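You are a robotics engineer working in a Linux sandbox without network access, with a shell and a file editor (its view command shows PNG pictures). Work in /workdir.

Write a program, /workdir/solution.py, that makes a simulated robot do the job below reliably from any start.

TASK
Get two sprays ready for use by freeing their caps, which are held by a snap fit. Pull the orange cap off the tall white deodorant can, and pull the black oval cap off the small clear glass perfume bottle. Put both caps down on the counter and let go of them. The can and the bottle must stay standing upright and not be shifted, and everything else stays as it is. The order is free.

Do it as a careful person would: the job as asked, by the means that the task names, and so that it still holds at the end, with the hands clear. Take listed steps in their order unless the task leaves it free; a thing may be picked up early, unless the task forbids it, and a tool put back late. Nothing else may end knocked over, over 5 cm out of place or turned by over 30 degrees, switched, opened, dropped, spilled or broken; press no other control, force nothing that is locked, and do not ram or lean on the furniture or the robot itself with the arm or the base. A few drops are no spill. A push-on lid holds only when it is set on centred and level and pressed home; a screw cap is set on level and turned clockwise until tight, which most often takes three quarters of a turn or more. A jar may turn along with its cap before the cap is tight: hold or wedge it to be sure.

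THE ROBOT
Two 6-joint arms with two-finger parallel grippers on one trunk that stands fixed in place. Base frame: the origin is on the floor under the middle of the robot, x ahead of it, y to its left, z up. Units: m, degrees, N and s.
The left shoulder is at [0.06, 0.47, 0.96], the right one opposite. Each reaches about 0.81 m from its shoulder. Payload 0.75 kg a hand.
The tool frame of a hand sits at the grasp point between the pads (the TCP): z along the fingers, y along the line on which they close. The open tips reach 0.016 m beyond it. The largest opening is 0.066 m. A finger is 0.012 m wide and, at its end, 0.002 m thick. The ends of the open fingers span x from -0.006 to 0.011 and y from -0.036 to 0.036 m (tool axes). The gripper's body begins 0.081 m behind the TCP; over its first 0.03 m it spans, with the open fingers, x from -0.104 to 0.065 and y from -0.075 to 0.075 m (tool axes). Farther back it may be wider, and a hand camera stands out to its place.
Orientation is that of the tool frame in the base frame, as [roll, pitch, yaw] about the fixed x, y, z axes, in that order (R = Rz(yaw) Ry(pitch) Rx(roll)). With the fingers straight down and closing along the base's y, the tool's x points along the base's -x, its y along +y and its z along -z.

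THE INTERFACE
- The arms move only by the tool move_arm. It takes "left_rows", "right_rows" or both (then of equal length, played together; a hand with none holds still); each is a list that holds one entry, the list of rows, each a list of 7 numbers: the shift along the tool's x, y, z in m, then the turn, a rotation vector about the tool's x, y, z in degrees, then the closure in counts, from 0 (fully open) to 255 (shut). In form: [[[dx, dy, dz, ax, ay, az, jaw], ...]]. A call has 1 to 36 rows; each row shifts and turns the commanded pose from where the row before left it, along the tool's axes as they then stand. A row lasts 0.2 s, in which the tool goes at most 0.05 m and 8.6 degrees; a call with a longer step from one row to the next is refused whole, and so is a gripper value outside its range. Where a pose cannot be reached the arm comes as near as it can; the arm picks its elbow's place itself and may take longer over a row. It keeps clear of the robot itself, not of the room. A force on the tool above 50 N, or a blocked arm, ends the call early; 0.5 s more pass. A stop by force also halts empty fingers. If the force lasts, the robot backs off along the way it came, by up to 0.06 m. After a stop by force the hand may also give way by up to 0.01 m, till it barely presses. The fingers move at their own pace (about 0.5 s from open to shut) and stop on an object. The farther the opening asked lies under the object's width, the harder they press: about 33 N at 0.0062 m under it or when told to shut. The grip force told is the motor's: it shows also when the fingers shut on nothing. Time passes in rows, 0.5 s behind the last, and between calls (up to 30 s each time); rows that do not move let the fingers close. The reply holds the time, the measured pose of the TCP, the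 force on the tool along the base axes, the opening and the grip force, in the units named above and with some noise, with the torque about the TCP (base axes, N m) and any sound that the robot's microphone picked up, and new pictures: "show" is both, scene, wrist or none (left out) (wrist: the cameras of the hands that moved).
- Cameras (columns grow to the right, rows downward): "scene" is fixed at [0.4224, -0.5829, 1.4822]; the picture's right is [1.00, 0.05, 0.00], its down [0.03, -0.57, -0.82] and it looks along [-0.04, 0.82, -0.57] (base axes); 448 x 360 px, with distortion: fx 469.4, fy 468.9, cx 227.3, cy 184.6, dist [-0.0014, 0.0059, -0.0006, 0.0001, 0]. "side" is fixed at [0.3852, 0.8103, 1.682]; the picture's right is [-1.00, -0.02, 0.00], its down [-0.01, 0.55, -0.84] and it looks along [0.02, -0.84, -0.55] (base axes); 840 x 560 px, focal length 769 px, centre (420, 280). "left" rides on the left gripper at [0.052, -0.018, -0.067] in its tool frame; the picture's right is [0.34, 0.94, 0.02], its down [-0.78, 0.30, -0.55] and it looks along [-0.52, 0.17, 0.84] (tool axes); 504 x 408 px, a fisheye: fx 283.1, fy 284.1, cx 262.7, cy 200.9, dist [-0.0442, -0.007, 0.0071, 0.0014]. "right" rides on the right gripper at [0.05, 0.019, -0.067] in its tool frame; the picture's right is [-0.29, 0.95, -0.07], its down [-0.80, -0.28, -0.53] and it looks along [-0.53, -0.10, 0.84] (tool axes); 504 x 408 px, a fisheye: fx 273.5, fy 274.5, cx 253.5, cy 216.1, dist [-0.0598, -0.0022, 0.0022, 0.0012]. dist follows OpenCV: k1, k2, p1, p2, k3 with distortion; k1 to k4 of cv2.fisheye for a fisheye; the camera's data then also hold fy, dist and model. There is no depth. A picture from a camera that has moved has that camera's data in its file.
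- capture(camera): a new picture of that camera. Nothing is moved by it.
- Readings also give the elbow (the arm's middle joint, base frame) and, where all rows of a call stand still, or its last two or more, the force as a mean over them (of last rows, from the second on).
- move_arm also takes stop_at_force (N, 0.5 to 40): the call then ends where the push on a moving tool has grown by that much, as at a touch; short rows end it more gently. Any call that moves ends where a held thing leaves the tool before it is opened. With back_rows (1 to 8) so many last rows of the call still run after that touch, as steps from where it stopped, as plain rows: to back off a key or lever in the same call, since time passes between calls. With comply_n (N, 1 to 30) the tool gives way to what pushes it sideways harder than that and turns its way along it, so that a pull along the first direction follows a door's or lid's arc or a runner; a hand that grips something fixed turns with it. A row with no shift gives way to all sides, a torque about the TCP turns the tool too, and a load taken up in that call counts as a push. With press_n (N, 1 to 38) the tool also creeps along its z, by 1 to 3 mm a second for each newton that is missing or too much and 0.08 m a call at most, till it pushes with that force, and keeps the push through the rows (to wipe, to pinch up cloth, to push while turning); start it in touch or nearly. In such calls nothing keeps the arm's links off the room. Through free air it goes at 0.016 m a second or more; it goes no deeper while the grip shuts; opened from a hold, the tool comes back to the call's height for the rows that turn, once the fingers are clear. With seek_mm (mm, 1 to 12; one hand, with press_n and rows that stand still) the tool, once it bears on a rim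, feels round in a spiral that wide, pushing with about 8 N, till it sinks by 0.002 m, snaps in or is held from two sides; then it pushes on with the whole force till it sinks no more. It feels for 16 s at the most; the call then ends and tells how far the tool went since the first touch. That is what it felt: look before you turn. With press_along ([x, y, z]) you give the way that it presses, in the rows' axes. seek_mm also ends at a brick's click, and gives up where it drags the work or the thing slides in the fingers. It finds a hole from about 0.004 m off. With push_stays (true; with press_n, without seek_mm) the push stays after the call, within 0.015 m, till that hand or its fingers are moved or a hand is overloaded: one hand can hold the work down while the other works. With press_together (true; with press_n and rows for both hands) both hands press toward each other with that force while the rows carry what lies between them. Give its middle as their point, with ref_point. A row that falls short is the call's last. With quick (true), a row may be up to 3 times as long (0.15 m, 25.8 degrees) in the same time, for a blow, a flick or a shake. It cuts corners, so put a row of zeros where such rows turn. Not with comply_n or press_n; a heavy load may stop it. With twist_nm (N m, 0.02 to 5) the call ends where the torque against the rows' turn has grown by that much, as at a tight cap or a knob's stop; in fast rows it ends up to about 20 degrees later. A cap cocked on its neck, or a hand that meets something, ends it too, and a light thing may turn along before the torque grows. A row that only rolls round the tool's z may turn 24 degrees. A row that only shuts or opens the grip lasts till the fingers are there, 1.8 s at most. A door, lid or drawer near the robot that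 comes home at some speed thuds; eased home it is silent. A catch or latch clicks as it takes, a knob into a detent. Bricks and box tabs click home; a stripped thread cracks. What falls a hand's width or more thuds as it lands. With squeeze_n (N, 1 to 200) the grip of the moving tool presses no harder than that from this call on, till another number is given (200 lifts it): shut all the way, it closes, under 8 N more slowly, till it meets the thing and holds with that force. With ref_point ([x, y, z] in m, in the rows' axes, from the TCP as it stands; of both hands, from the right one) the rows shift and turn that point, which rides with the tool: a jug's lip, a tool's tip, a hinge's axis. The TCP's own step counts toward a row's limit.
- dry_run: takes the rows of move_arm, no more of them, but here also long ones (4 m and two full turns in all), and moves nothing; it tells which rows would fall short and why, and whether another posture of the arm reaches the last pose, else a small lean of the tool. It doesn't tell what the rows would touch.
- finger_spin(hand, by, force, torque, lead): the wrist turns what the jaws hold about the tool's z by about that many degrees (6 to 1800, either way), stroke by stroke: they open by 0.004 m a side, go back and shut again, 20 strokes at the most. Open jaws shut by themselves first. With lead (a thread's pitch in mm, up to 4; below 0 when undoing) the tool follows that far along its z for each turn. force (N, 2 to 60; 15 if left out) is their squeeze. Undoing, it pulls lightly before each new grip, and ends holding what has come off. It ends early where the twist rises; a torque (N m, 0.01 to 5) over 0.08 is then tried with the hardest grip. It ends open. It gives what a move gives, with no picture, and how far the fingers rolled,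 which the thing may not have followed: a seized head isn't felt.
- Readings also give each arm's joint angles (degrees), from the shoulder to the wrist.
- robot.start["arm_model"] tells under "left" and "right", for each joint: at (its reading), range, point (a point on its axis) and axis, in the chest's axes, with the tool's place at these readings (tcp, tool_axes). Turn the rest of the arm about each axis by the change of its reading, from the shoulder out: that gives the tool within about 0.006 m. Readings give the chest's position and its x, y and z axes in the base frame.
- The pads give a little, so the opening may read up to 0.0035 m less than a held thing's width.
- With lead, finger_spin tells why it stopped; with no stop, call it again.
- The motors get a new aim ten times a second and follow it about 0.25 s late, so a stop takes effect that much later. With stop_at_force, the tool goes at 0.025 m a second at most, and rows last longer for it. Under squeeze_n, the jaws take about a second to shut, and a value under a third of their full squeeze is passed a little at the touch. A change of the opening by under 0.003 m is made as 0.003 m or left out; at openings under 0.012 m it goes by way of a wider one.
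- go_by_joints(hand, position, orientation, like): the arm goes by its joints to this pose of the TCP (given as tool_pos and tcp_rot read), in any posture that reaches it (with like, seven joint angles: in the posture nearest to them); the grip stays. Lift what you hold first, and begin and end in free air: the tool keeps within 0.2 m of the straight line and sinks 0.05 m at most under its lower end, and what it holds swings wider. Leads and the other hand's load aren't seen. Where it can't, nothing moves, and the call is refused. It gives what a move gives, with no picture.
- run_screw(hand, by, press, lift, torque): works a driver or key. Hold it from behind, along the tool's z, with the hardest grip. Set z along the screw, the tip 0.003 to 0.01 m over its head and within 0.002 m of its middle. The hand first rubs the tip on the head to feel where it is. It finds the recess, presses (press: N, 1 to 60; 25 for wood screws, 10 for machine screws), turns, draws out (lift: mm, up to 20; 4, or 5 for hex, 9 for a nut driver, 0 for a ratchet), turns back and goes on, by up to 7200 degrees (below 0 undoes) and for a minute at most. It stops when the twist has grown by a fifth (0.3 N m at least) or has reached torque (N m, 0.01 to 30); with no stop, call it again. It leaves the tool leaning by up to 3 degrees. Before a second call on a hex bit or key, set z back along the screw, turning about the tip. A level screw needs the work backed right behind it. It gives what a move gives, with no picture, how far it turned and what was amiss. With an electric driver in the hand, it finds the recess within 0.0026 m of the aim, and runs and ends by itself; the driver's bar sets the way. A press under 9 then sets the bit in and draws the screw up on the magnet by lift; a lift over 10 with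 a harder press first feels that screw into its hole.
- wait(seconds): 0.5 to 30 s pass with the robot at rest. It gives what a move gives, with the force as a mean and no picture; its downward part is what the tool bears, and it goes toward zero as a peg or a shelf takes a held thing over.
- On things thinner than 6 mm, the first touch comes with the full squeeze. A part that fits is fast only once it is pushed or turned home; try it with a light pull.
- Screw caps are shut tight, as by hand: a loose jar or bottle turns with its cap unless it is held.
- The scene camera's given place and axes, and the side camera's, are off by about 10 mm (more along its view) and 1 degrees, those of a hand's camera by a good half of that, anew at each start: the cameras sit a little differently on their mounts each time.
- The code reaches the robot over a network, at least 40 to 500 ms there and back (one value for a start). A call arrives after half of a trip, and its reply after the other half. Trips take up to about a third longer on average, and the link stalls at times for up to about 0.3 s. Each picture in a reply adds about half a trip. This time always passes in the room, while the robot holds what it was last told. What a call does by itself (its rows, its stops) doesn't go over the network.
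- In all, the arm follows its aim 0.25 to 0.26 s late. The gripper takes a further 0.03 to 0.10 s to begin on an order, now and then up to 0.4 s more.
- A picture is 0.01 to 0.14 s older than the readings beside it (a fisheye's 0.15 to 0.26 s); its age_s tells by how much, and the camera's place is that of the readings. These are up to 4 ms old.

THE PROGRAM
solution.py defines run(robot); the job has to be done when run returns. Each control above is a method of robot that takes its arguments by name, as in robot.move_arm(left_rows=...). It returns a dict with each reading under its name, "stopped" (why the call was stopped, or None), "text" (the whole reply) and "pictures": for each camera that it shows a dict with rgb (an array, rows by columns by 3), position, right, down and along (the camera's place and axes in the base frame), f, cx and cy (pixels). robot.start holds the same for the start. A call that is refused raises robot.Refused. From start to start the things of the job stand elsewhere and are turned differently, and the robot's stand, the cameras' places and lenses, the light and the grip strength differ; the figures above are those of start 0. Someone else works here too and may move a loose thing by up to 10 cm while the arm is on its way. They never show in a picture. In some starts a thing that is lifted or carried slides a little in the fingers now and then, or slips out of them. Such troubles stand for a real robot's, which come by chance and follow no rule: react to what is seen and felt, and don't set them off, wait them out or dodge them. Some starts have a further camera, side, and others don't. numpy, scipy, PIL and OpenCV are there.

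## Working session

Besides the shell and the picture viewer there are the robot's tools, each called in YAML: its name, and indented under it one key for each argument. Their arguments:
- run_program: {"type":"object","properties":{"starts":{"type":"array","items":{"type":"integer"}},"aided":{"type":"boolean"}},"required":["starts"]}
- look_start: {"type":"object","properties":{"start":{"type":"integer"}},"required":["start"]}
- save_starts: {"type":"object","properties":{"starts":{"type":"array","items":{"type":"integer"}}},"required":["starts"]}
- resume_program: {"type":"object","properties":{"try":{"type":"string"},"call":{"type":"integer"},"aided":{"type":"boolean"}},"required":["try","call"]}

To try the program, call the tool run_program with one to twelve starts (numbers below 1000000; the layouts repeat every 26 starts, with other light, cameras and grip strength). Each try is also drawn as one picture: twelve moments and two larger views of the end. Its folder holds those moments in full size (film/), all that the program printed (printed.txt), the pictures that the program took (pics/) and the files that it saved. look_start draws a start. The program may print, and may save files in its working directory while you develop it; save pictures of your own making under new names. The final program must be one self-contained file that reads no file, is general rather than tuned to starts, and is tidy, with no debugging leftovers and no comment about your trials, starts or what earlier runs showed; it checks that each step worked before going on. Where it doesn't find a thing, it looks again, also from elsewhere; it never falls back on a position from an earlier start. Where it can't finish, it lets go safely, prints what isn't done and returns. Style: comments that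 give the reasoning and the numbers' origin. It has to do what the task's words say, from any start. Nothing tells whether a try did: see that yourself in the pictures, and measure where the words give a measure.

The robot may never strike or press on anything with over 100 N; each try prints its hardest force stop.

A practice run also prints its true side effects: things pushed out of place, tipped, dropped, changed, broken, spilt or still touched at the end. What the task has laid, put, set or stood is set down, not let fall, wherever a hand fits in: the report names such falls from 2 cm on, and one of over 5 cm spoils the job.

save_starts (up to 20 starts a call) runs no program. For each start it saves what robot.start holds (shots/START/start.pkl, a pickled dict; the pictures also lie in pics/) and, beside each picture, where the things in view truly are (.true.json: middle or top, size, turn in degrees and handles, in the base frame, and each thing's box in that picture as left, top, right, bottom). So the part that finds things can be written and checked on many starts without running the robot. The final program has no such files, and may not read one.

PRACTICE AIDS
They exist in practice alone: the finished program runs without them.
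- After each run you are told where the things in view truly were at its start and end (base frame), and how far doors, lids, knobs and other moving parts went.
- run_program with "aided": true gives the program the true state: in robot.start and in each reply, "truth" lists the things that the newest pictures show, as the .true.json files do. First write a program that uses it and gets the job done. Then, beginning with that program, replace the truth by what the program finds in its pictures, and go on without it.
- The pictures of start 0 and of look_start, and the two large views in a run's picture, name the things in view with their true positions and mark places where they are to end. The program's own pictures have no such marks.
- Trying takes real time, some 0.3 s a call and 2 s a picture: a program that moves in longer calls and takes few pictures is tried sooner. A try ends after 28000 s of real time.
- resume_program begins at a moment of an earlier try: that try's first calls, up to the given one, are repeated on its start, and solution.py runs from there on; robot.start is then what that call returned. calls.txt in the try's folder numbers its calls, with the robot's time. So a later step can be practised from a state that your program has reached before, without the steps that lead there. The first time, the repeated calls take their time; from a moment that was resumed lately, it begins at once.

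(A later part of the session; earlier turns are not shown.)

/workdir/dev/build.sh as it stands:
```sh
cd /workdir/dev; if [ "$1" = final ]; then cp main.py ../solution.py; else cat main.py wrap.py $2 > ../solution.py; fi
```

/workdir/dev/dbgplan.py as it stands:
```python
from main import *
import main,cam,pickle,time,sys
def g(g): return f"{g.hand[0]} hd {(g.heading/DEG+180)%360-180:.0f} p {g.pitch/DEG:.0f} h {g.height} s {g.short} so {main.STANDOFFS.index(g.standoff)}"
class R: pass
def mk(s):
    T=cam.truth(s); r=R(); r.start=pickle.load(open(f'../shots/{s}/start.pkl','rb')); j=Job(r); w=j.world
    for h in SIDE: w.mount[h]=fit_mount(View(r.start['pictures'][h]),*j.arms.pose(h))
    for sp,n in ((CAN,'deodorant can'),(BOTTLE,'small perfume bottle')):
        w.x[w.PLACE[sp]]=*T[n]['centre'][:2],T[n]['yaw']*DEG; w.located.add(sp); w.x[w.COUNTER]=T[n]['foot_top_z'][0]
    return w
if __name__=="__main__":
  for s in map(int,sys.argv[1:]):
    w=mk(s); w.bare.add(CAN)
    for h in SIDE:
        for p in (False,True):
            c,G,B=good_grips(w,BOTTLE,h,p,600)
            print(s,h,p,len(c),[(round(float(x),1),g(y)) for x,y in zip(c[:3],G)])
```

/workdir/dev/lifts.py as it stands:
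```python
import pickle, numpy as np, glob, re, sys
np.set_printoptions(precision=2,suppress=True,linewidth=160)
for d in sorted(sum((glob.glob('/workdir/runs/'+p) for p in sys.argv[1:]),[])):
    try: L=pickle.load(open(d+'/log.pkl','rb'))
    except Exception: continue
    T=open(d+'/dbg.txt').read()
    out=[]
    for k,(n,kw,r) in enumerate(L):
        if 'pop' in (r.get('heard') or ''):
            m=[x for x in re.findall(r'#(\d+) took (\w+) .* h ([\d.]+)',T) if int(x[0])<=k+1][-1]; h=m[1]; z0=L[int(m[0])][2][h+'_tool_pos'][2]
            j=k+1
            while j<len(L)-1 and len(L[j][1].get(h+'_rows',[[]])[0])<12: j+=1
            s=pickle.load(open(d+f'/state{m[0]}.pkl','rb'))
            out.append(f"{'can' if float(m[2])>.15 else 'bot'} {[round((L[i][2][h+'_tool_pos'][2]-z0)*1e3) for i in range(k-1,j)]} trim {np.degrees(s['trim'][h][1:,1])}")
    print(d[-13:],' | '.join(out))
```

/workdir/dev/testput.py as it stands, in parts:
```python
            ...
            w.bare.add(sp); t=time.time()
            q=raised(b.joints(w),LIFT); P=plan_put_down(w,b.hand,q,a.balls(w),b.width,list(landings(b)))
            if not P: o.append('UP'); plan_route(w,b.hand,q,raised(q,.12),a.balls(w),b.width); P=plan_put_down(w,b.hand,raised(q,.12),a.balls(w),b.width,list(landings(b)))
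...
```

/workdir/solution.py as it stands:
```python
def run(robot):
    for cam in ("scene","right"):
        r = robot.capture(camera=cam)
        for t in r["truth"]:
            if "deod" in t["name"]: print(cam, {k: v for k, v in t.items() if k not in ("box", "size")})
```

```bash
cd /workdir/dev; sed -i 's/raised(b.joints(w),LIFT)/raised(b.joints(w),sp.lift)/' testput.py; (OMP_NUM_THREADS=1 python3 testput.py $(seq 0 12) > /tmp/a.txt 2>&1 &  OMP_NUM_THREADS=1 python3 testput.py $(seq 13 25) > /tmp/b.txt 2>&1; wait); cat /tmp/a.txt /tmp/b.txt; sh build.sh dev
```

```text
0 l hd 51 p 20 h 0.085 s 0.0 so 0 -> [-109.   45.   27.] p 65 0s || r hd 45 p 40 h 0.192 s 0.009 so 0 -> [-103. -175.   20.] p 40 0s
1 l hd 26 p 20 h 0.085 s 0.0 so 1 -> [-55.  82.  31.] p 50 0s || r hd 57 p 44 h 0.192 s 0.009 so 0 -> [104. -70.  21.] p 44 0s
2 r hd 180 p 68 h 0.085 s 0.004 so 0 -> [-38. -93.  34.] p 68 0s || r hd 57 p 44 h 0.192 s 0.009 so 0 -> [  27. -351.   21.] p 44 0s
3 l hd 8 p 20 h 0.085 s 0.004 so 0 -> [-41.  98.  34.] p 50 0s || l hd -32 p 44 h 0.192 s 0.009 so 0 -> [-163.   15.   21.] p 44 0s
4 l hd 28 p 44 h 0.085 s 0.004 so 0 -> [-87.  29.  34.] p 44 0s || r hd 59 p 40 h 0.192 s 0.009 so 0 -> [  -1. -310.   20.] p 40 0s
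5 l hd 25 p 12 h 0.085 s 0.0 so 0 -> [-56.  96.  31.] p 38 0s || l hd -39 p 72 h 0.192 s 0.009 so 0 -> [ -1. 139.  22.] p 72 0s
6 l hd -1 p 20 h 0.085 s 0.004 so 0 -> [20. 94. 34.] p 50 0s || r hd 63 p 44 h 0.192 s 0.009 so 0 -> [  33. -163.   21.] p 44 0s
7 r hd -180 p 68 h 0.085 s 0.004 so 0 -> [  -6. -104.   34.] p 68 0s || r hd 61 p 44 h 0.192 s 0.009 so 0 -> [  16. -140.   21.] p 44 0s
8 l hd 52 p 16 h 0.085 s 0.0 so 4 -> [-93.  12.  32.] p 38 2s || l hd -55 p 44 h 0.192 s 0.009 so 0 -> [  6. 124.  21.] p 44 0s
9 l hd 2 p 60 h 0.085 s 0.004 so 0 -> [-60.  74.  34.] p 60 0s || l hd -42 p 56 h 0.192 s 0.009 so 0 -> [ 22. 127.  22.] p 56 0s
10 r hd -162 p 60 h 0.085 s 0.0 so 0 -> [  33. -101.   30.] p 60 0s || r hd 48 p 44 h 0.192 s 0.009 so 0 -> [-97.  54.  21.] p 44 0s
11 l hd 14 p 36 h 0.085 s 0.004 so 0 -> [-36.  99.  34.] p 38 0s || r hd 45 p 40 h 0.192 s 0.009 so 0 -> [ -55. -248.   20.] p 40 0s
12 r hd 180 p 68 h 0.085 s 0.004 so 0 -> [ 27. -99.  34.] p 68 0s || the two hands cannot both get at the deodorant can where it stands
13 l hd -5 p 16 h 0.085 s 0.0 so 5 -> [ 42. 291.  32.] p 38 2s || r hd 54 p 44 h 0.192 s 0.009 so 0 -> [   9. -234.   21.] p 44 0s
14 l hd 4 p 16 h 0.085 s 0.004 so 0 -> [-67.  88.  31.] p 61 0s || l hd -37 p 56 h 0.192 s 0.009 so 0 -> [-69. 134.  22.] p 56 0s
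15 r hd -170 p 56 h 0.085 s 0.004 so 0 -> [  36. -101.   34.] p 56 0s || r hd 51 p 52 h 0.192 s 0.009 so 0 -> [ -37. -273.   21.] p 52 0s
16 l hd 39 p 8 h 0.085 s 0.007 so 0 -> [-101.   73.   33.] p 53 0s || r hd 60 p 40 h 0.192 s 0.009 so 0 -> [ 96. -63.  20.] p 40 0s
17 l hd 22 p 8 h 0.085 s 0.01 so 0 -> [-77.  85.  35.] p 53 0s || l hd -42 p 48 h 0.192 s 0.009 so 0 -> [  8. 113.  21.] p 48 0s
18 r hd -163 p 48 h 0.085 s 0.0 so 0 -> [ -20. -123.   31.] p 48 0s || r hd 46 p 44 h 0.192 s 0.009 so 0 -> [-100.   -9.   21.] p 44 0s
19 l hd 14 p 16 h 0.085 s 0.004 so 1 -> [-31.  95.  34.] p 46 0s || r hd 61 p 40 h 0.192 s 0.009 so 0 -> [110. -76.  20.] p 40 0s
20 l hd 58 p 8 h 0.085 s 0.007 so 6 -> [-88.  27.  35.] p 38 1s || r hd 43 p 52 h 0.192 s 0.009 so 0 -> [ -30. -173.   21.] p 52 0s
21 l hd 8 p 36 h 0.085 s 0.004 so 0 -> [-66.  73.  34.] p 38 0s || l hd -41 p 48 h 0.192 s 0.009 so 0 -> [-26. 126.  21.] p 48 0s
22 l hd 30 p 40 h 0.085 s 0.0 so 3 -> [-82.  12.  31.] p 40 2s || r hd 55 p 44 h 0.192 s 0.009 so 0 -> [  -7. -292.   21.] p 44 0s
23 r hd -161 p 60 h 0.085 s 0.0 so 0 -> [  -6. -107.   30.] p 60 0s || l hd -34 p 44 h 0.192 s 0.009 so 0 -> [-58. 118.  21.] p 44 0s
24 r hd -162 p 60 h 0.085 s 0.0 so 0 -> [  -3. -111.   30.] p 60 0s || l hd -36 p 48 h 0.192 s 0.009 so 0 -> [-45. 101.  21.] p 48 0s
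25 l hd 16 p 56 h 0.085 s 0.004 so 3 -> [-108.  -34.   34.] p 56 0s || l hd -45 p 60 h 0.192 s 0.009 so 0 -> [ 15. 170.  22.] p 60 0s
```

run_program:
  starts: [3041,3050,3047,3036,3030,3055,3058,3060,3062,3064,3067,3071]

```text
start 3041: the program ran to its end; ended at 287 s after 138 calls; force stops 0; side effects: none; picture: runs/061_start3041/film.png
truly, at the start (base frame, m): deodorant can middle [0.455, 0.07, 0.958], turned 46.0 degrees; small perfume bottle middle [0.488, -0.071, 0.894], turned -74.0 degrees; deodorant cap middle [0.455, 0.07, 1.06], turned 46.0 degrees; black perfume cap middle [0.488, -0.071, 0.941], turned -74.0 degrees
truly, at the end (base frame, m): deodorant can middle [0.456, 0.071, 0.958], turned 46.0 degrees; small perfume bottle middle [0.491, -0.072, 0.894], turned -73.0 degrees; deodorant button middle [0.456, 0.071, 1.061], slid to -0.0 (shut 0.0, open 0.003); small perfume button middle [0.491, -0.072, 0.933], slid to -0.0 (shut 0.0, open 0.003); black perfume cap middle [0.411, -0.096, 0.886], turned -70.0 degrees; deodorant cap middle [0.526, 0.197, 0.881], turned 47.0 degrees
truly, parts that move: left vanity cupboard door turns from 0 (shut) to 108 (open) degrees: 0 at the start, 0 to 0 on the way, 0 at the end; small perfume button slides from 0 (shut) to 3 (open) mm: -0 at the start, -0 to -0 on the way, -0 at the end; top vanity drawer slides from 0 (shut) to 575 (open) mm: 0 at the start, 0 to 0 on the way, 0 at the end; second vanity drawer slides from 0 (shut) to 575 (open) mm: 0 at the start, 0 to 0 on the way, 0 at the end; deodorant button slides from 0 (shut) to 3 (open) mm: -0 at the start, -0 to -0 on the way, -0 at the end

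start 3050: the program ran to its end; ended at 269 s after 144 calls; force stops 0; side effects: none; picture: runs/061_start3050/film.png
truly, at the start (base frame, m): deodorant can middle [0.389, -0.004, 0.964], turned 67.0 degrees; small perfume bottle middle [0.458, -0.192, 0.9], turned -97.0 degrees; deodorant cap middle [0.389, -0.004, 1.066], turned 67.0 degrees; black perfume cap middle [0.458, -0.192, 0.947], turned -97.0 degrees
truly, at the end (base frame, m): deodorant can middle [0.39, -0.003, 0.964], turned 67.0 degrees; small perfume bottle middle [0.458, -0.193, 0.9], turned -98.0 degrees; deodorant button middle [0.39, -0.003, 1.067], slid to -0.0 (shut 0.0, open 0.003); small perfume button middle [0.458, -0.193, 0.939], slid to -0.0 (shut 0.0, open 0.003); black perfume cap middle [0.355, -0.173, 0.892], turned -105.0 degrees; deodorant cap middle [0.428, 0.102, 0.887], turned 70.0 degrees; nail brush middle [0.622, 0.09, 0.886], turned -92.0 degrees; hairbrush middle [0.615, -0.129, 0.889], turned -38.0 degrees; yellow sponge middle [0.602, -0.38, 0.883]; lid middle [0.703, -0.379, 0.918], turned -95.0 degrees
truly, parts that move: left vanity cupboard door turns from 0 (shut) to 108 (open) degrees: 0 at the start, 0 to 0 on the way, 0 at the end; toothbrush button slides from 0 (shut) to 2 (open) mm: -0 at the start, -0 to -0 on the way, -0 at the end; top vanity drawer slides from 0 (shut) to 575 (open) mm: 0 at the start, 0 to 0 on the way, 0 at the end; mirror light button slides from 0 (shut) to 3 (open) mm: -0 at the start, -0 to -0 on the way, -0 at the end; small perfume button slides from 0 (shut) to 3 (open) mm: -0 at the start, -0 to -0 on the way, -0 at the end; second vanity drawer slides from 0 (shut) to 575 (open) mm: 0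 at the start, 0 to 0 on the way, 0 at the end; deodorant button slides from 0 (shut) to 3 (open) mm: -0 at the start, -0 to -0 on the way, -0 at the end

start 3047: the program ran to its end; ended at 381 s after 192 calls; force stops 0; side effects: none; picture: runs/061_start3047/film.png
truly, at the start (base frame, m): deodorant can middle [0.456, 0.146, 0.958], turned 153.0 degrees; small perfume bottle middle [0.466, -0.186, 0.894], turned -103.0 degrees; deodorant cap middle [0.456, 0.146, 1.06], turned 153.0 degrees; black perfume cap middle [0.466, -0.186, 0.941], turned -103.0 degrees
truly, at the end (base frame, m): deodorant can middle [0.455, 0.15, 0.958], turned 153.0 degrees; small perfume bottle middle [0.466, -0.187, 0.894], turned -98.0 degrees; deodorant button middle [0.455, 0.15, 1.061], slid to -0.0 (shut 0.0, open 0.003); small perfume button middle [0.466, -0.187, 0.933], slid to -0.0 (shut 0.0, open 0.003); black perfume cap middle [0.453, -0.093, 0.872], turned 18.0 degrees; deodorant cap middle [0.5, 0.277, 0.881], turned 142.0 degrees; nail brush middle [0.632, 0.147, 0.88], turned -96.0 degrees
truly, parts that move: top vanity drawer slides from 0 (shut) to 575 (open) mm: 0 at the start, 0 to 0 on the way, 0 at the end; left vanity cupboard door turns from 0 (shut) to 108 (open) degrees: 0 at the start, 0 to 0 on the way, 0 at the end; small perfume button slides from 0 (shut) to 3 (open) mm: -0 at the start, -0 to -0 on the way, -0 at the end; second vanity drawer slides from 0 (shut) to 575 (open) mm: 0 at the start, 0 to 0 on the way, 0 at the end; deodorant button slides from 0 (shut) to 3 (open) mm: -0 at the start, -0 to -0 on the way, -0 at the end
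Setback: the cap of the deodorant can has not popped; the fingers slid by 0.008 m.

start 3036: the program ran to its end; ended at 301 s after 147 calls; force stops 0; side effects: none; picture: runs/061_start3036/film.png
truly, at the start (base frame, m): deodorant can middle [0.455, -0.097, 0.959], turned 72.0 degrees; small perfume bottle middle [0.468, -0.177, 0.896], turned -85.0 degrees; deodorant cap middle [0.455, -0.097, 1.062], turned 72.0 degrees; black perfume cap middle [0.468, -0.177, 0.943], turned -85.0 degrees
truly, at the end (base frame, m): deodorant can middle [0.46, -0.096, 0.96], turned 74.0 degrees; small perfume bottle middle [0.471, -0.177, 0.896], turned -86.0 degrees; deodorant button middle [0.46, -0.096, 1.063], slid to -0.0 (shut 0.0, open 0.003); small perfume button middle [0.471, -0.177, 0.934], slid to -0.0 (shut 0.0, open 0.003); deodorant cap middle [0.409, -0.254, 0.882], turned 76.0 degrees; black perfume cap middle [0.347, -0.145, 0.874], turned -122.0 degrees
truly, parts that move: toothbrush button slides from 0 (shut) to 2 (open) mm: -0 at the start, -0 to -0 on the way, -0 at the end; left vanity cupboard door turns from 0 (shut) to 108 (open) degrees: 0 at the start, 0 to 0 on the way, 0 at the end; top vanity drawer slides from 0 (shut) to 575 (open) mm: 0 at the start, 0 to 0 on the way, 0 at the end; small perfume button slides from 0 (shut) to 3 (open) mm: -0 at the start, -0 to -0 on the way, -0 at the end; deodorant button slides from 0 (shut) to 3 (open) mm: -0 at the start, -0 to -0 on the way, -0 at the end

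start 3030: the program ran to its end; ended at 336 s after 178 calls; force stops 0; side effects: none; picture: runs/061_start3030/film.png
truly, at the start (base frame, m): deodorant can middle [0.524, 0.12, 0.951], turned 163.0 degrees; small perfume bottle middle [0.477, -0.178, 0.887], turned -85.0 degrees; black perfume cap middle [0.477, -0.178, 0.934], turned -85.0 degrees; deodorant cap middle [0.524, 0.12, 1.053], turned 163.0 degrees
truly, at the end (base frame, m): deodorant can middle [0.528, 0.119, 0.951], turned 163.0 degrees; small perfume bottle middle [0.478, -0.177, 0.887], turned -84.0 degrees; deodorant button middle [0.528, 0.119, 1.054], slid to -0.0 (shut 0.0, open 0.003); small perfume button middle [0.478, -0.177, 0.926], slid to -0.0 (shut 0.0, open 0.003); deodorant cap middle [0.541, 0.231, 0.874], turned 152.0 degrees; black perfume cap middle [0.524, -0.107, 0.865], turned -149.0 degrees
truly, parts that move: top vanity drawer slides from 0 (shut) to 575 (open) mm: 0 at the start, 0 to 0 on the way, 0 at the end; left vanity cupboard door turns from 0 (shut) to 108 (open) degrees: 0 at the start, 0 to 0 on the way, 0 at the end; toothbrush button slides from 0 (shut) to 2 (open) mm: -0 at the start, -0 to -0 on the way, -0 at the end; mirror light button slides from 0 (shut) to 3 (open) mm: -0 at the start, -0 to -0 on the way, -0 at the end; small perfume button slides from 0 (shut) to 3 (open) mm: -0 at the start, -0 to -0 on the way, -0 at the end; dryer switch slides from 0 (shut) to 16 (open) mm: -0 at the start, -0 to -0 on the way, -0 at the end; second vanity drawer slides from 0 (shut) to 575 (open) mm: 0 at the start, 0 to 0 on the way, 0 at the end; third vanity drawer slides from 0 (shut) to 575 (open) mm: 0 at the start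, 0 to 0 on the way, 0 at the end
Setback: the cap of the deodorant can has not popped; the fingers slid by 0.015 m.

start 3055: the program ran to its end; ended at 297 s after 131 calls; force stops 0; side effects: none; picture: runs/061_start3055/film.png
truly, at the start (base frame, m): deodorant can middle [0.386, -0.021, 0.947], turned -89.0 degrees; small perfume bottle middle [0.458, -0.171, 0.883], turned -84.0 degrees; deodorant cap middle [0.386, -0.021, 1.049], turned -89.0 degrees; black perfume cap middle [0.458, -0.171, 0.93], turned -84.0 degrees; hairbrush middle [0.6, -0.108, 0.872], turned -140.0 degrees; yellow sponge middle [0.605, -0.35, 0.865]
truly, at the end (base frame, m): deodorant can middle [0.387, -0.022, 0.947], turned -89.0 degrees; small perfume bottle middle [0.459, -0.171, 0.883], turned -83.0 degrees; deodorant button middle [0.387, -0.022, 1.05], slid to -0.0 (shut 0.0, open 0.003); small perfume button middle [0.459, -0.171, 0.922], slid to -0.0 (shut 0.0, open 0.003); deodorant cap middle [0.491, 0.106, 0.87], turned -92.0 degrees; yellow sponge middle [0.605, -0.35, 0.865]; hairbrush middle [0.6, -0.108, 0.872], turned -140.0 degrees
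truly, parts that move: toothbrush button slides from 0 (shut) to 2 (open) mm: -0 at the start, -0 to -0 on the way, -0 at the end; left vanity cupboard door turns from 0 (shut) to 108 (open) degrees: 0 at the start, 0 to 0 on the way, 0 at the end; top vanity drawer slides from 0 (shut) to 575 (open) mm: 0 at the start, 0 to 0 on the way, 0 at the end; second vanity drawer slides from 0 (shut) to 575 (open) mm: 0 at the start, 0 to 0 on the way, 0 at the end; mirror light button slides from 0 (shut) to 3 (open) mm: -0 at the start, -0 to -0 on the way, -0 at the end; small perfume button slides from 0 (shut) to 3 (open) mm: -0 at the start, -0 to -0 on the way, -0 at the end; dryer switch slides from 0 (shut) to 16 (open) mm: -0 at the start, -0 to -0 on the way, -0 at the end; third vanity drawer slides from 0 (shut) to 575 (open) mm: 0 at the start, 0 to 0 on the way, 0 at the end

start 3058: the program ran to its end; ended at 326 s after 155 calls; force stops 0; side effects: none; picture: runs/061_start3058/film.png
truly, at the start (base frame, m): deodorant can middle [0.389, 0.108, 0.961], turned 67.0 degrees; small perfume bottle middle [0.511, -0.193, 0.898], turned -87.0 degrees; black perfume cap middle [0.511, -0.193, 0.945], turned -87.0 degrees; deodorant cap middle [0.389, 0.108, 1.063], turned 67.0 degrees
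truly, at the end (base frame, m): deodorant can middle [0.387, 0.107, 0.961], turned 66.0 degrees; small perfume bottle middle [0.512, -0.195, 0.898], turned -87.0 degrees; deodorant button middle [0.387, 0.107, 1.064], slid to -0.0 (shut 0.0, open 0.003); deodorant cap middle [0.449, 0.24, 0.884], turned 64.0 degrees; small perfume button middle [0.512, -0.195, 0.936], slid to -0.0 (shut 0.0, open 0.003); black perfume cap middle [0.446, -0.146, 0.876], turned -28.0 degrees
truly, parts that move: top vanity drawer slides from 0 (shut) to 575 (open) mm: 0 at the start, 0 to 0 on the way, 0 at the end; toothbrush button slides from 0 (shut) to 2 (open) mm: -0 at the start, -0 to -0 on the way, -0 at the end; left vanity cupboard door turns from 0 (shut) to 108 (open) degrees: 0 at the start, 0 to 0 on the way, 0 at the end; small perfume button slides from 0 (shut) to 3 (open) mm: -0 at the start, -0 to -0 on the way, -0 at the end; second vanity drawer slides from 0 (shut) to 575 (open) mm: 0 at the start, 0 to 0 on the way, 0 at the end; third vanity drawer slides from 0 (shut) to 575 (open) mm: 0 at the start, 0 to 0 on the way, 0 at the end; deodorant button slides from 0 (shut) to 3 (open) mm: -0 at the start, -0 to -0 on the way, -0 at the end
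Not done: the cap of the deodorant can is off, but not seen on the counter.

start 3060: the program ran to its end; ended at 267 s after 128 calls; force stops 0; side effects: none; picture: runs/061_start3060/film.png
truly, at the start (base frame, m): deodorant can middle [0.495, -0.021, 0.962], turned -60.0 degrees; small perfume bottle middle [0.505, -0.087, 0.898], turned -103.0 degrees; deodorant cap middle [0.495, -0.021, 1.064], turned -60.0 degrees; black perfume cap middle [0.505, -0.087, 0.945], turned -103.0 degrees
truly, at the end (base frame, m): deodorant can middle [0.497, -0.021, 0.962], turned -59.0 degrees; small perfume bottle middle [0.507, -0.088, 0.898], turned -103.0 degrees; deodorant button middle [0.497, -0.021, 1.065], slid to -0.0 (shut 0.0, open 0.003); deodorant cap middle [0.45, -0.267, 0.885], turned -60.0 degrees; small perfume button middle [0.507, -0.088, 0.937], slid to -0.0 (shut 0.0, open 0.003); black perfume cap middle [0.521, -0.192, 0.89], turned -99.0 degrees
truly, parts that move: toothbrush button slides from 0 (shut) to 2 (open) mm: -0 at the start, -0 to -0 on the way, -0 at the end; left vanity cupboard door turns from 0 (shut) to 108 (open) degrees: 0 at the start, 0 to 0 on the way, 0 at the end; top vanity drawer slides from 0 (shut) to 575 (open) mm: 0 at the start, 0 to 0 on the way, 0 at the end; small perfume button slides from 0 (shut) to 3 (open) mm: -0 at the start, -0 to -0 on the way, -0 at the end; deodorant button slides from 0 (shut) to 3 (open) mm: -0 at the start, -0 to -0 on the way, -0 at the end

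start 3062: the program ran to its end; ended at 262 s after 142 calls; force stops 0; side effects: none; picture: runs/061_start3062/film.png
truly, at the start (base frame, m): deodorant can middle [0.455, -0.097, 0.959], turned 72.0 degrees; small perfume bottle middle [0.468, -0.177, 0.896], turned -85.0 degrees; deodorant cap middle [0.455, -0.097, 1.062], turned 72.0 degrees; black perfume cap middle [0.468, -0.177, 0.943], turned -85.0 degrees; yellow sponge middle [0.619, -0.362, 0.878]
truly, at the end (base frame, m): deodorant can middle [0.462, -0.094, 0.96], turned 73.0 degrees; small perfume bottle middle [0.468, -0.177, 0.896], turned -85.0 degrees; deodorant button middle [0.462, -0.094, 1.063], slid to -0.0 (shut 0.0, open 0.003); small perfume button middle [0.468, -0.177, 0.934], slid to -0.0 (shut 0.0, open 0.003); black perfume cap middle [0.371, -0.203, 0.874], turned -128.0 degrees; deodorant cap middle [0.5, -0.282, 0.882], turned 75.0 degrees
truly, parts that move: left vanity cupboard door turns from 0 (shut) to 108 (open) degrees: 0 at the start, 0 to 0 on the way, 0 at the end; toothbrush button slides from 0 (shut) to 2 (open) mm: -0 at the start, -0 to -0 on the way, -0 at the end; top vanity drawer slides from 0 (shut) to 575 (open) mm: 0 at the start, 0 to 0 on the way, 0 at the end; small perfume button slides from 0 (shut) to 3 (open) mm: -0 at the start, -0 to -0 on the way, -0 at the end; dryer switch slides from 0 (shut) to 16 (open) mm: -0 at the start, -0 to -0 on the way, -0 at the end; mirror light button slides from 0 (shut) to 3 (open) mm: -0 at the start, -0 to -0 on the way, -0 at the end; deodorant button slides from 0 (shut) to 3 (open) mm: -0 at the start, -0 to -0 on the way, -0 at the end

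start 3064: the program ran to its end; ended at 286 s after 122 calls; force stops 0; side effects: none; picture: runs/061_start3064/film.png
truly, at the start (base frame, m): deodorant can middle [0.402, 0.022, 0.954], turned 134.0 degrees; small perfume bottle middle [0.432, -0.162, 0.891], turned -85.0 degrees; black perfume cap middle [0.432, -0.162, 0.938], turned -85.0 degrees; deodorant cap middle [0.402, 0.022, 1.056], turned 134.0 degrees; hairbrush middle [0.61, -0.126, 0.879], turned -86.0 degrees; yellow sponge middle [0.604, -0.328, 0.873]
truly, at the end (base frame, m): deodorant can middle [0.402, 0.023, 0.954], turned 134.0 degrees; small perfume bottle middle [0.433, -0.164, 0.891], turned -84.0 degrees; deodorant button middle [0.402, 0.023, 1.057], slid to -0.0 (shut 0.0, open 0.003); small perfume button middle [0.433, -0.164, 0.929], slid to -0.0 (shut 0.0, open 0.003); black perfume cap middle [0.362, -0.136, 0.882], turned -80.0 degrees; deodorant cap middle [0.453, -0.256, 0.877], turned 120.0 degrees; yellow sponge middle [0.604, -0.328, 0.873]
truly, parts that move: toothbrush button slides from 0 (shut) to 2 (open) mm: -0 at the start, -0 to -0 on the way, -0 at the end; left vanity cupboard door turns from 0 (shut) to 108 (open) degrees: 0 at the start, 0 to 0 on the way, 0 at the end; small perfume button slides from 0 (shut) to 3 (open) mm: -0 at the start, -0 to -0 on the way, -0 at the end; top vanity drawer slides from 0 (shut) to 575 (open) mm: 0 at the start, 0 to 0 on the way, 0 at the end; second vanity drawer slides from 0 (shut) to 575 (open) mm: 0 at the start, 0 to 0 on the way, 0 at the end; deodorant button slides from 0 (shut) to 3 (open) mm: -0 at the start, -0 to -0 on the way, -0 at the end

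start 3067: the program ran to its end; ended at 260 s after 132 calls; force stops 0; side effects: none; picture: runs/061_start3067/film.png
truly, at the start (base frame, m): deodorant can middle [0.455, 0.07, 0.958], turned 46.0 degrees; small perfume bottle middle [0.488, -0.071, 0.894], turned -74.0 degrees; deodorant cap middle [0.455, 0.07, 1.06], turned 46.0 degrees; black perfume cap middle [0.488, -0.071, 0.941], turned -74.0 degrees
truly, at the end (base frame, m): deodorant can middle [0.455, 0.07, 0.958], turned 46.0 degrees; small perfume bottle middle [0.489, -0.071, 0.894], turned -73.0 degrees; deodorant button middle [0.455, 0.07, 1.061], slid to -0.0 (shut 0.0, open 0.003); small perfume button middle [0.489, -0.071, 0.933], slid to -0.0 (shut 0.0, open 0.003); black perfume cap middle [0.412, -0.092, 0.886], turned -73.0 degrees; deodorant cap middle [0.511, 0.214, 0.881], turned 45.0 degrees
truly, parts that move: left vanity cupboard door turns from 0 (shut) to 108 (open) degrees: 0 at the start, 0 to 0 on the way, 0 at the end; small perfume button slides from 0 (shut) to 3 (open) mm: -0 at the start, -0 to -0 on the way, -0 at the end; top vanity drawer slides from 0 (shut) to 575 (open) mm: 0 at the start, 0 to 0 on the way, 0 at the end; second vanity drawer slides from 0 (shut) to 575 (open) mm: 0 at the start, 0 to 0 on the way, 0 at the end; third vanity drawer slides from 0 (shut) to 575 (open) mm: 0 at the start, 0 to 0 on the way, 0 at the end; deodorant button slides from 0 (shut) to 3 (open) mm: -0 at the start, -0 to -0 on the way, -0 at the end

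start 3071: the program ran to its end; ended at 307 s after 129 calls; force stops 0; side effects: none; picture: runs/061_start3071/film.png
truly, at the start (base frame, m): deodorant can middle [0.588, 0.135, 0.956], turned -55.0 degrees; small perfume bottle middle [0.526, -0.128, 0.893], turned -87.0 degrees; black perfume cap middle [0.526, -0.128, 0.94], turned -87.0 degrees; deodorant cap middle [0.588, 0.135, 1.059], turned -55.0 degrees
truly, at the end (base frame, m): deodorant can middle [0.591, 0.133, 0.957], turned -57.0 degrees; small perfume bottle middle [0.526, -0.128, 0.893], turned -88.0 degrees; deodorant button middle [0.591, 0.133, 1.06], slid to -0.0 (shut 0.0, open 0.003); deodorant cap middle [0.53, 0.223, 0.879], turned -58.0 degrees
truly, parts that move: top vanity drawer slides from 0 (shut) to 575 (open) mm: 0 at the start, 0 to 0 on the way, 0 at the end; toothbrush button slides from 0 (shut) to 2 (open) mm: -0 at the start, -0 to -0 on the way, -0 at the end; mirror light button slides from 0 (shut) to 3 (open) mm: -0 at the start, -0 to -0 on the way, -0 at the end; left vanity cupboard door turns from 0 (shut) to 108 (open) degrees: 0 at the start, 0 to 0 on the way, 0 at the end; small perfume button slides from 0 (shut) to 3 (open) mm: -0 at the start, -0 to -0 on the way, -0 at the end; dryer switch slides from 0 (shut) to 16 (open) mm: -0 at the start, -0 to -0 on the way, -0 at the end; second vanity drawer slides from 0 (shut) to 575 (open) mm: 0 at the start, 0 to 0 on the way, 0 at the end; deodorant button slides from 0 (shut) to 3 (open) mm: -0 at the start, -0 to -0 on the way, -0 at the end
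```

```bash
cd /workdir; for s in 3055 3071 3058; do grep "put \|loose\|!!" runs/061_start$s/dbg.txt | cut -c1-200; echo; done; python3 dev/lifts.py '061*'; grep -v "    cap\|opening" runs/061_start3062/dbg.txt | cut -c1-220 | tail -28
```

```text
   !! 51 heard: pop
#62 put [560.   15.  884.6] [958.6 976.3 901.3 893.3 889.3 888.8 888.8 888.6 888.6 888.7] []
loose perfume bottle 2 True [570.6   5.4 852.7]
loose perfume bottle 6 True [570.2   5.4 852.7]
   !! 108 heard: pop
#122 put [485.  105.  876.5] [884.6 881.7 879.7 876.1 873.4 872.1 871.9 871.9 871.7 871.8] []
loose deodorant can 2 True [489.1 100.8 852.6]

   !! 46 heard: pop
#59 put [500.  -30.  893.3] [904.  896.4 893.2 889.4 887.4 885.  884.9 884.6 884.8 884.8] []
loose perfume bottle 2 True [520.6 -30.7 862.8]
loose perfume bottle 6 True [519.  -34.3 862.8]
   !! 108 heard: pop
#120 put [530.  225.  891.5] [908.1 899.8 897.4 894.2 891.4 889.4 889.1 888.7 888.7 888.7] []
loose deodorant can 2 True [535.6 220.1 863.2]

   !! 50 heard: pop
#62 put [ 440.  -135.   908.3] [918.2 910.4 906.  903.2 900.9 898.4 898.3 898.2 898.  897.7] []
loose perfume bottle 2 True [ 452.1 -150.4  866.5]
loose perfume bottle 6 True [ 450.4 -149.8  866.5]
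   !! 112 heard: pop
#126 put [455.  240.  890.3] [901.1 898.9 895.4 892.2 889.2 888.8 888.5 888.4 888.4 888.4] []
loose deodorant can 2 False [455.  240.  890.3]
loose deodorant can 4 False [455.  240.  890.3]
loose deodorant can 6 False [455.  240.  890.3]
loose deodorant can 8 False [455.  240.  890.3]
loose deodorant can 10 False [455.  240.  890.3]
loose deodorant can 12 False [455.  240.  890.3]

061_start3030 bot [0, 6, 4, 41] trim [0. 0.] | can [9, 33, 34, 56] trim [0.1 0. ]
061_start3036 bot [0, 53, 55, 55] trim [-0.31  0.19] | can [1, 29, 28, 51] trim [0. 0.]
061_start3041 bot [0, 30, 43] trim [-0.37  0.19] | can [10, 47, 47, 61] trim [0. 0.]
061_start3047 bot [4, 35, 40] trim [0.01 0.  ] | can [9, 28, 28, 61] trim [0. 0.]
061_start3050 bot [1, 52, 53, 51] trim [-0.13 -0.23] | can [0, 23, 22, 46] trim [0.04 0.  ]
061_start3055 bot [0, 8, 17, 34] trim [-0.06  0.  ] | can [2, 44, 44, 54] trim [0. 0.]
061_start3058 bot [2, 56, 60] trim [0.17 0.  ] | can [2, 28, 29, 50] trim [-0.17 -0.01]
061_start3060 bot [0, 4, 4, 41] trim [-0.13  0.11] | can [0, 13, 13, 48] trim [0. 0.]
061_start3062 bot [0, 19, 24, 24, 41] trim [-0.42  0.  ] | can [2, 33, 34, 49] trim [-0.08 -0.02]
061_start3064 bot [0, 13, 14, 34, 41] trim [0. 0.] | can [0, 25, 26, 44] trim [0. 0.]
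061_start3067 bot [1, 36, 38, 38, 42] trim [-0.12  0.2 ] | can [0, 5, 6, 51] trim [0. 0.]
061_start3071 bot [0, 16, 17, 37] trim [0. 0.] | can [8, 65, 66] trim [-0.24  0.  ]
    pull 56 l [-0.2 -0.9 19.1] F[ 4. -8. -7.] 0.0255 r [ 0.  -0.1  0. ] F[1. 0. 8.] 0.0217
    pull 57 l [ 0.  -1.3 23.7] F[  4. -11.  -2.] 0.0255 r [ 0.  -0.1  0. ] F[0. 1. 8.] 0.0217
#72 put [ 365.  -195.   901.6] [911.9 908.7 907.4 904.4 901.7 899.5 899.4 899.3 899.1 899.5] []
#75 settle right 0.07 [-0.1 -0.3 -0. ] [-0.1 -0.2  0.2] q [  17.    30.    96.4   65.3   61.4 -120.2] [-0.7, 0.1, -0.6]
loose perfume bottle 2 False [ 365.  -195.   901.6]
loose perfume bottle 6 True [ 384.7 -204.1  865.5]
#87 survey [('deodorant can', array([462. , -96.9, 865.2]), 0), ('perfume bottle', array([ 473.6, -178.2,  865.2]), 94)] mount [0.93, 0.97] off [ 0.1  0.3 -0.2 -0.6 -2.   2.8  0.  -0.1 -0.1 -0.4 -1.3  4.7] [-0.2  0.7 -0.
plan deodorant can hold left head -103 pitch 18 h 0.07 short 0.006 so 0 w 46.0 | pull right head 43 pitch 56 h 0.192 short 0.009 so 0 w 37.0 gaps 44 49 52 5s
#103 slid left [-0.   0.4 -1.2]
#103 settle left 0.40 [-0.   0.4 -1.2] [ 0.1  0.1 -0.2] q [-40.3  62.1  37.1 -73.9  64.9  88.8] [-17.7, 17.3, 2.2]
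#105 took left head -104 pitch 18 h 0.07 short 0.006 so 0 w 46.0 0.0444 31.9 []
#108 slid right [-0.2 -0.6 -2.2]
#110 settle right 0.61 [-0.2  0.7  0.6] [ 0.   0.1 -0.2] q [43.  14.6 76.   0.3 56.9 -4.4] [13.8, 13.3, 4.4]
#113 took right head 43 pitch 56 h 0.192 short 0.009 so 0 w 37.0 0.036 31.4 []
   !! 119 heard: pop
PULLED deod right r 0.56 pitch 56 ff 24 pop grip 30.9 open 0.036 0.0358 holder drift [3.4 2.5 0. ]
    pull 114 l [0. 0. 0.] F[-16.  13.   8.] 0.0444 r [0. 0. 0.] F[-1.  0. -9.] 0.036
    pull 115 l [0.7 0.7 1.5] F[-20.  15.   8.] 0.0444 r [0.2 0.4 1.3] F[ -4.  -3. -13.] 0.036
    pull 116 l [0.5 0.5 1.5] F[ 20. -17.  11.] 0.0444 r [0.3 0.4 1.4] F[ -2.  -1. -16.] 0.036
    pull 117 l [1.6 1.  2.4] F[-13.  10.  12.] 0.0444 r [0.4 1.8 2. ] F[ -0.   0. -18.] 0.036
    pull 118 l [2.6 1.7 2.1] F[ 3. -3. 14.] 0.0444 r [0.  2.8 2.4] F[  4.   5. -17.] 0.0358
    pull 119 l [3.4 2.1 0.1] F[-3.  2. 15.] 0.0444 r [ 1.3  1.5 33.4] F[ 2.  2. -6.] 0.0358
    pull 120 l [3.4 2.5 0. ] F[-20.  16.   7.] 0.0444 r [ 1.4  1.6 33.6] F[ 0.  2. -0.] 0.0358
#133 put [ 500.  -285.   888.6] [902.5 898.9 896.1 893.2 889.7 887.4 887.2 887.2 887.1 887.9] []
#136 settle left 0.97 [3.9 2.9 0. ] [ 1.3 -1.3 -0.3] q [-40.   62.8  34.7 -71.7  65.6  88. ] [4.2, -3.8, -1.3]
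loose deodorant can 2 True [ 505.  -285.7  864.7]
#142 survey [('deodorant can', array([461.3, -98. , 864.7]), 0), ('perfume bottle', array([ 473.5, -178.2,  864.7]), 94)] mount [0.93, 0.97] off [ 0.2  0.2 -0.  -0.6 -2.1  2.6 -0.  -0.1 -0.  -0.4 -1.3  4.6] [-0.1  1.   1
max force read (32, 98) cpu 25
```

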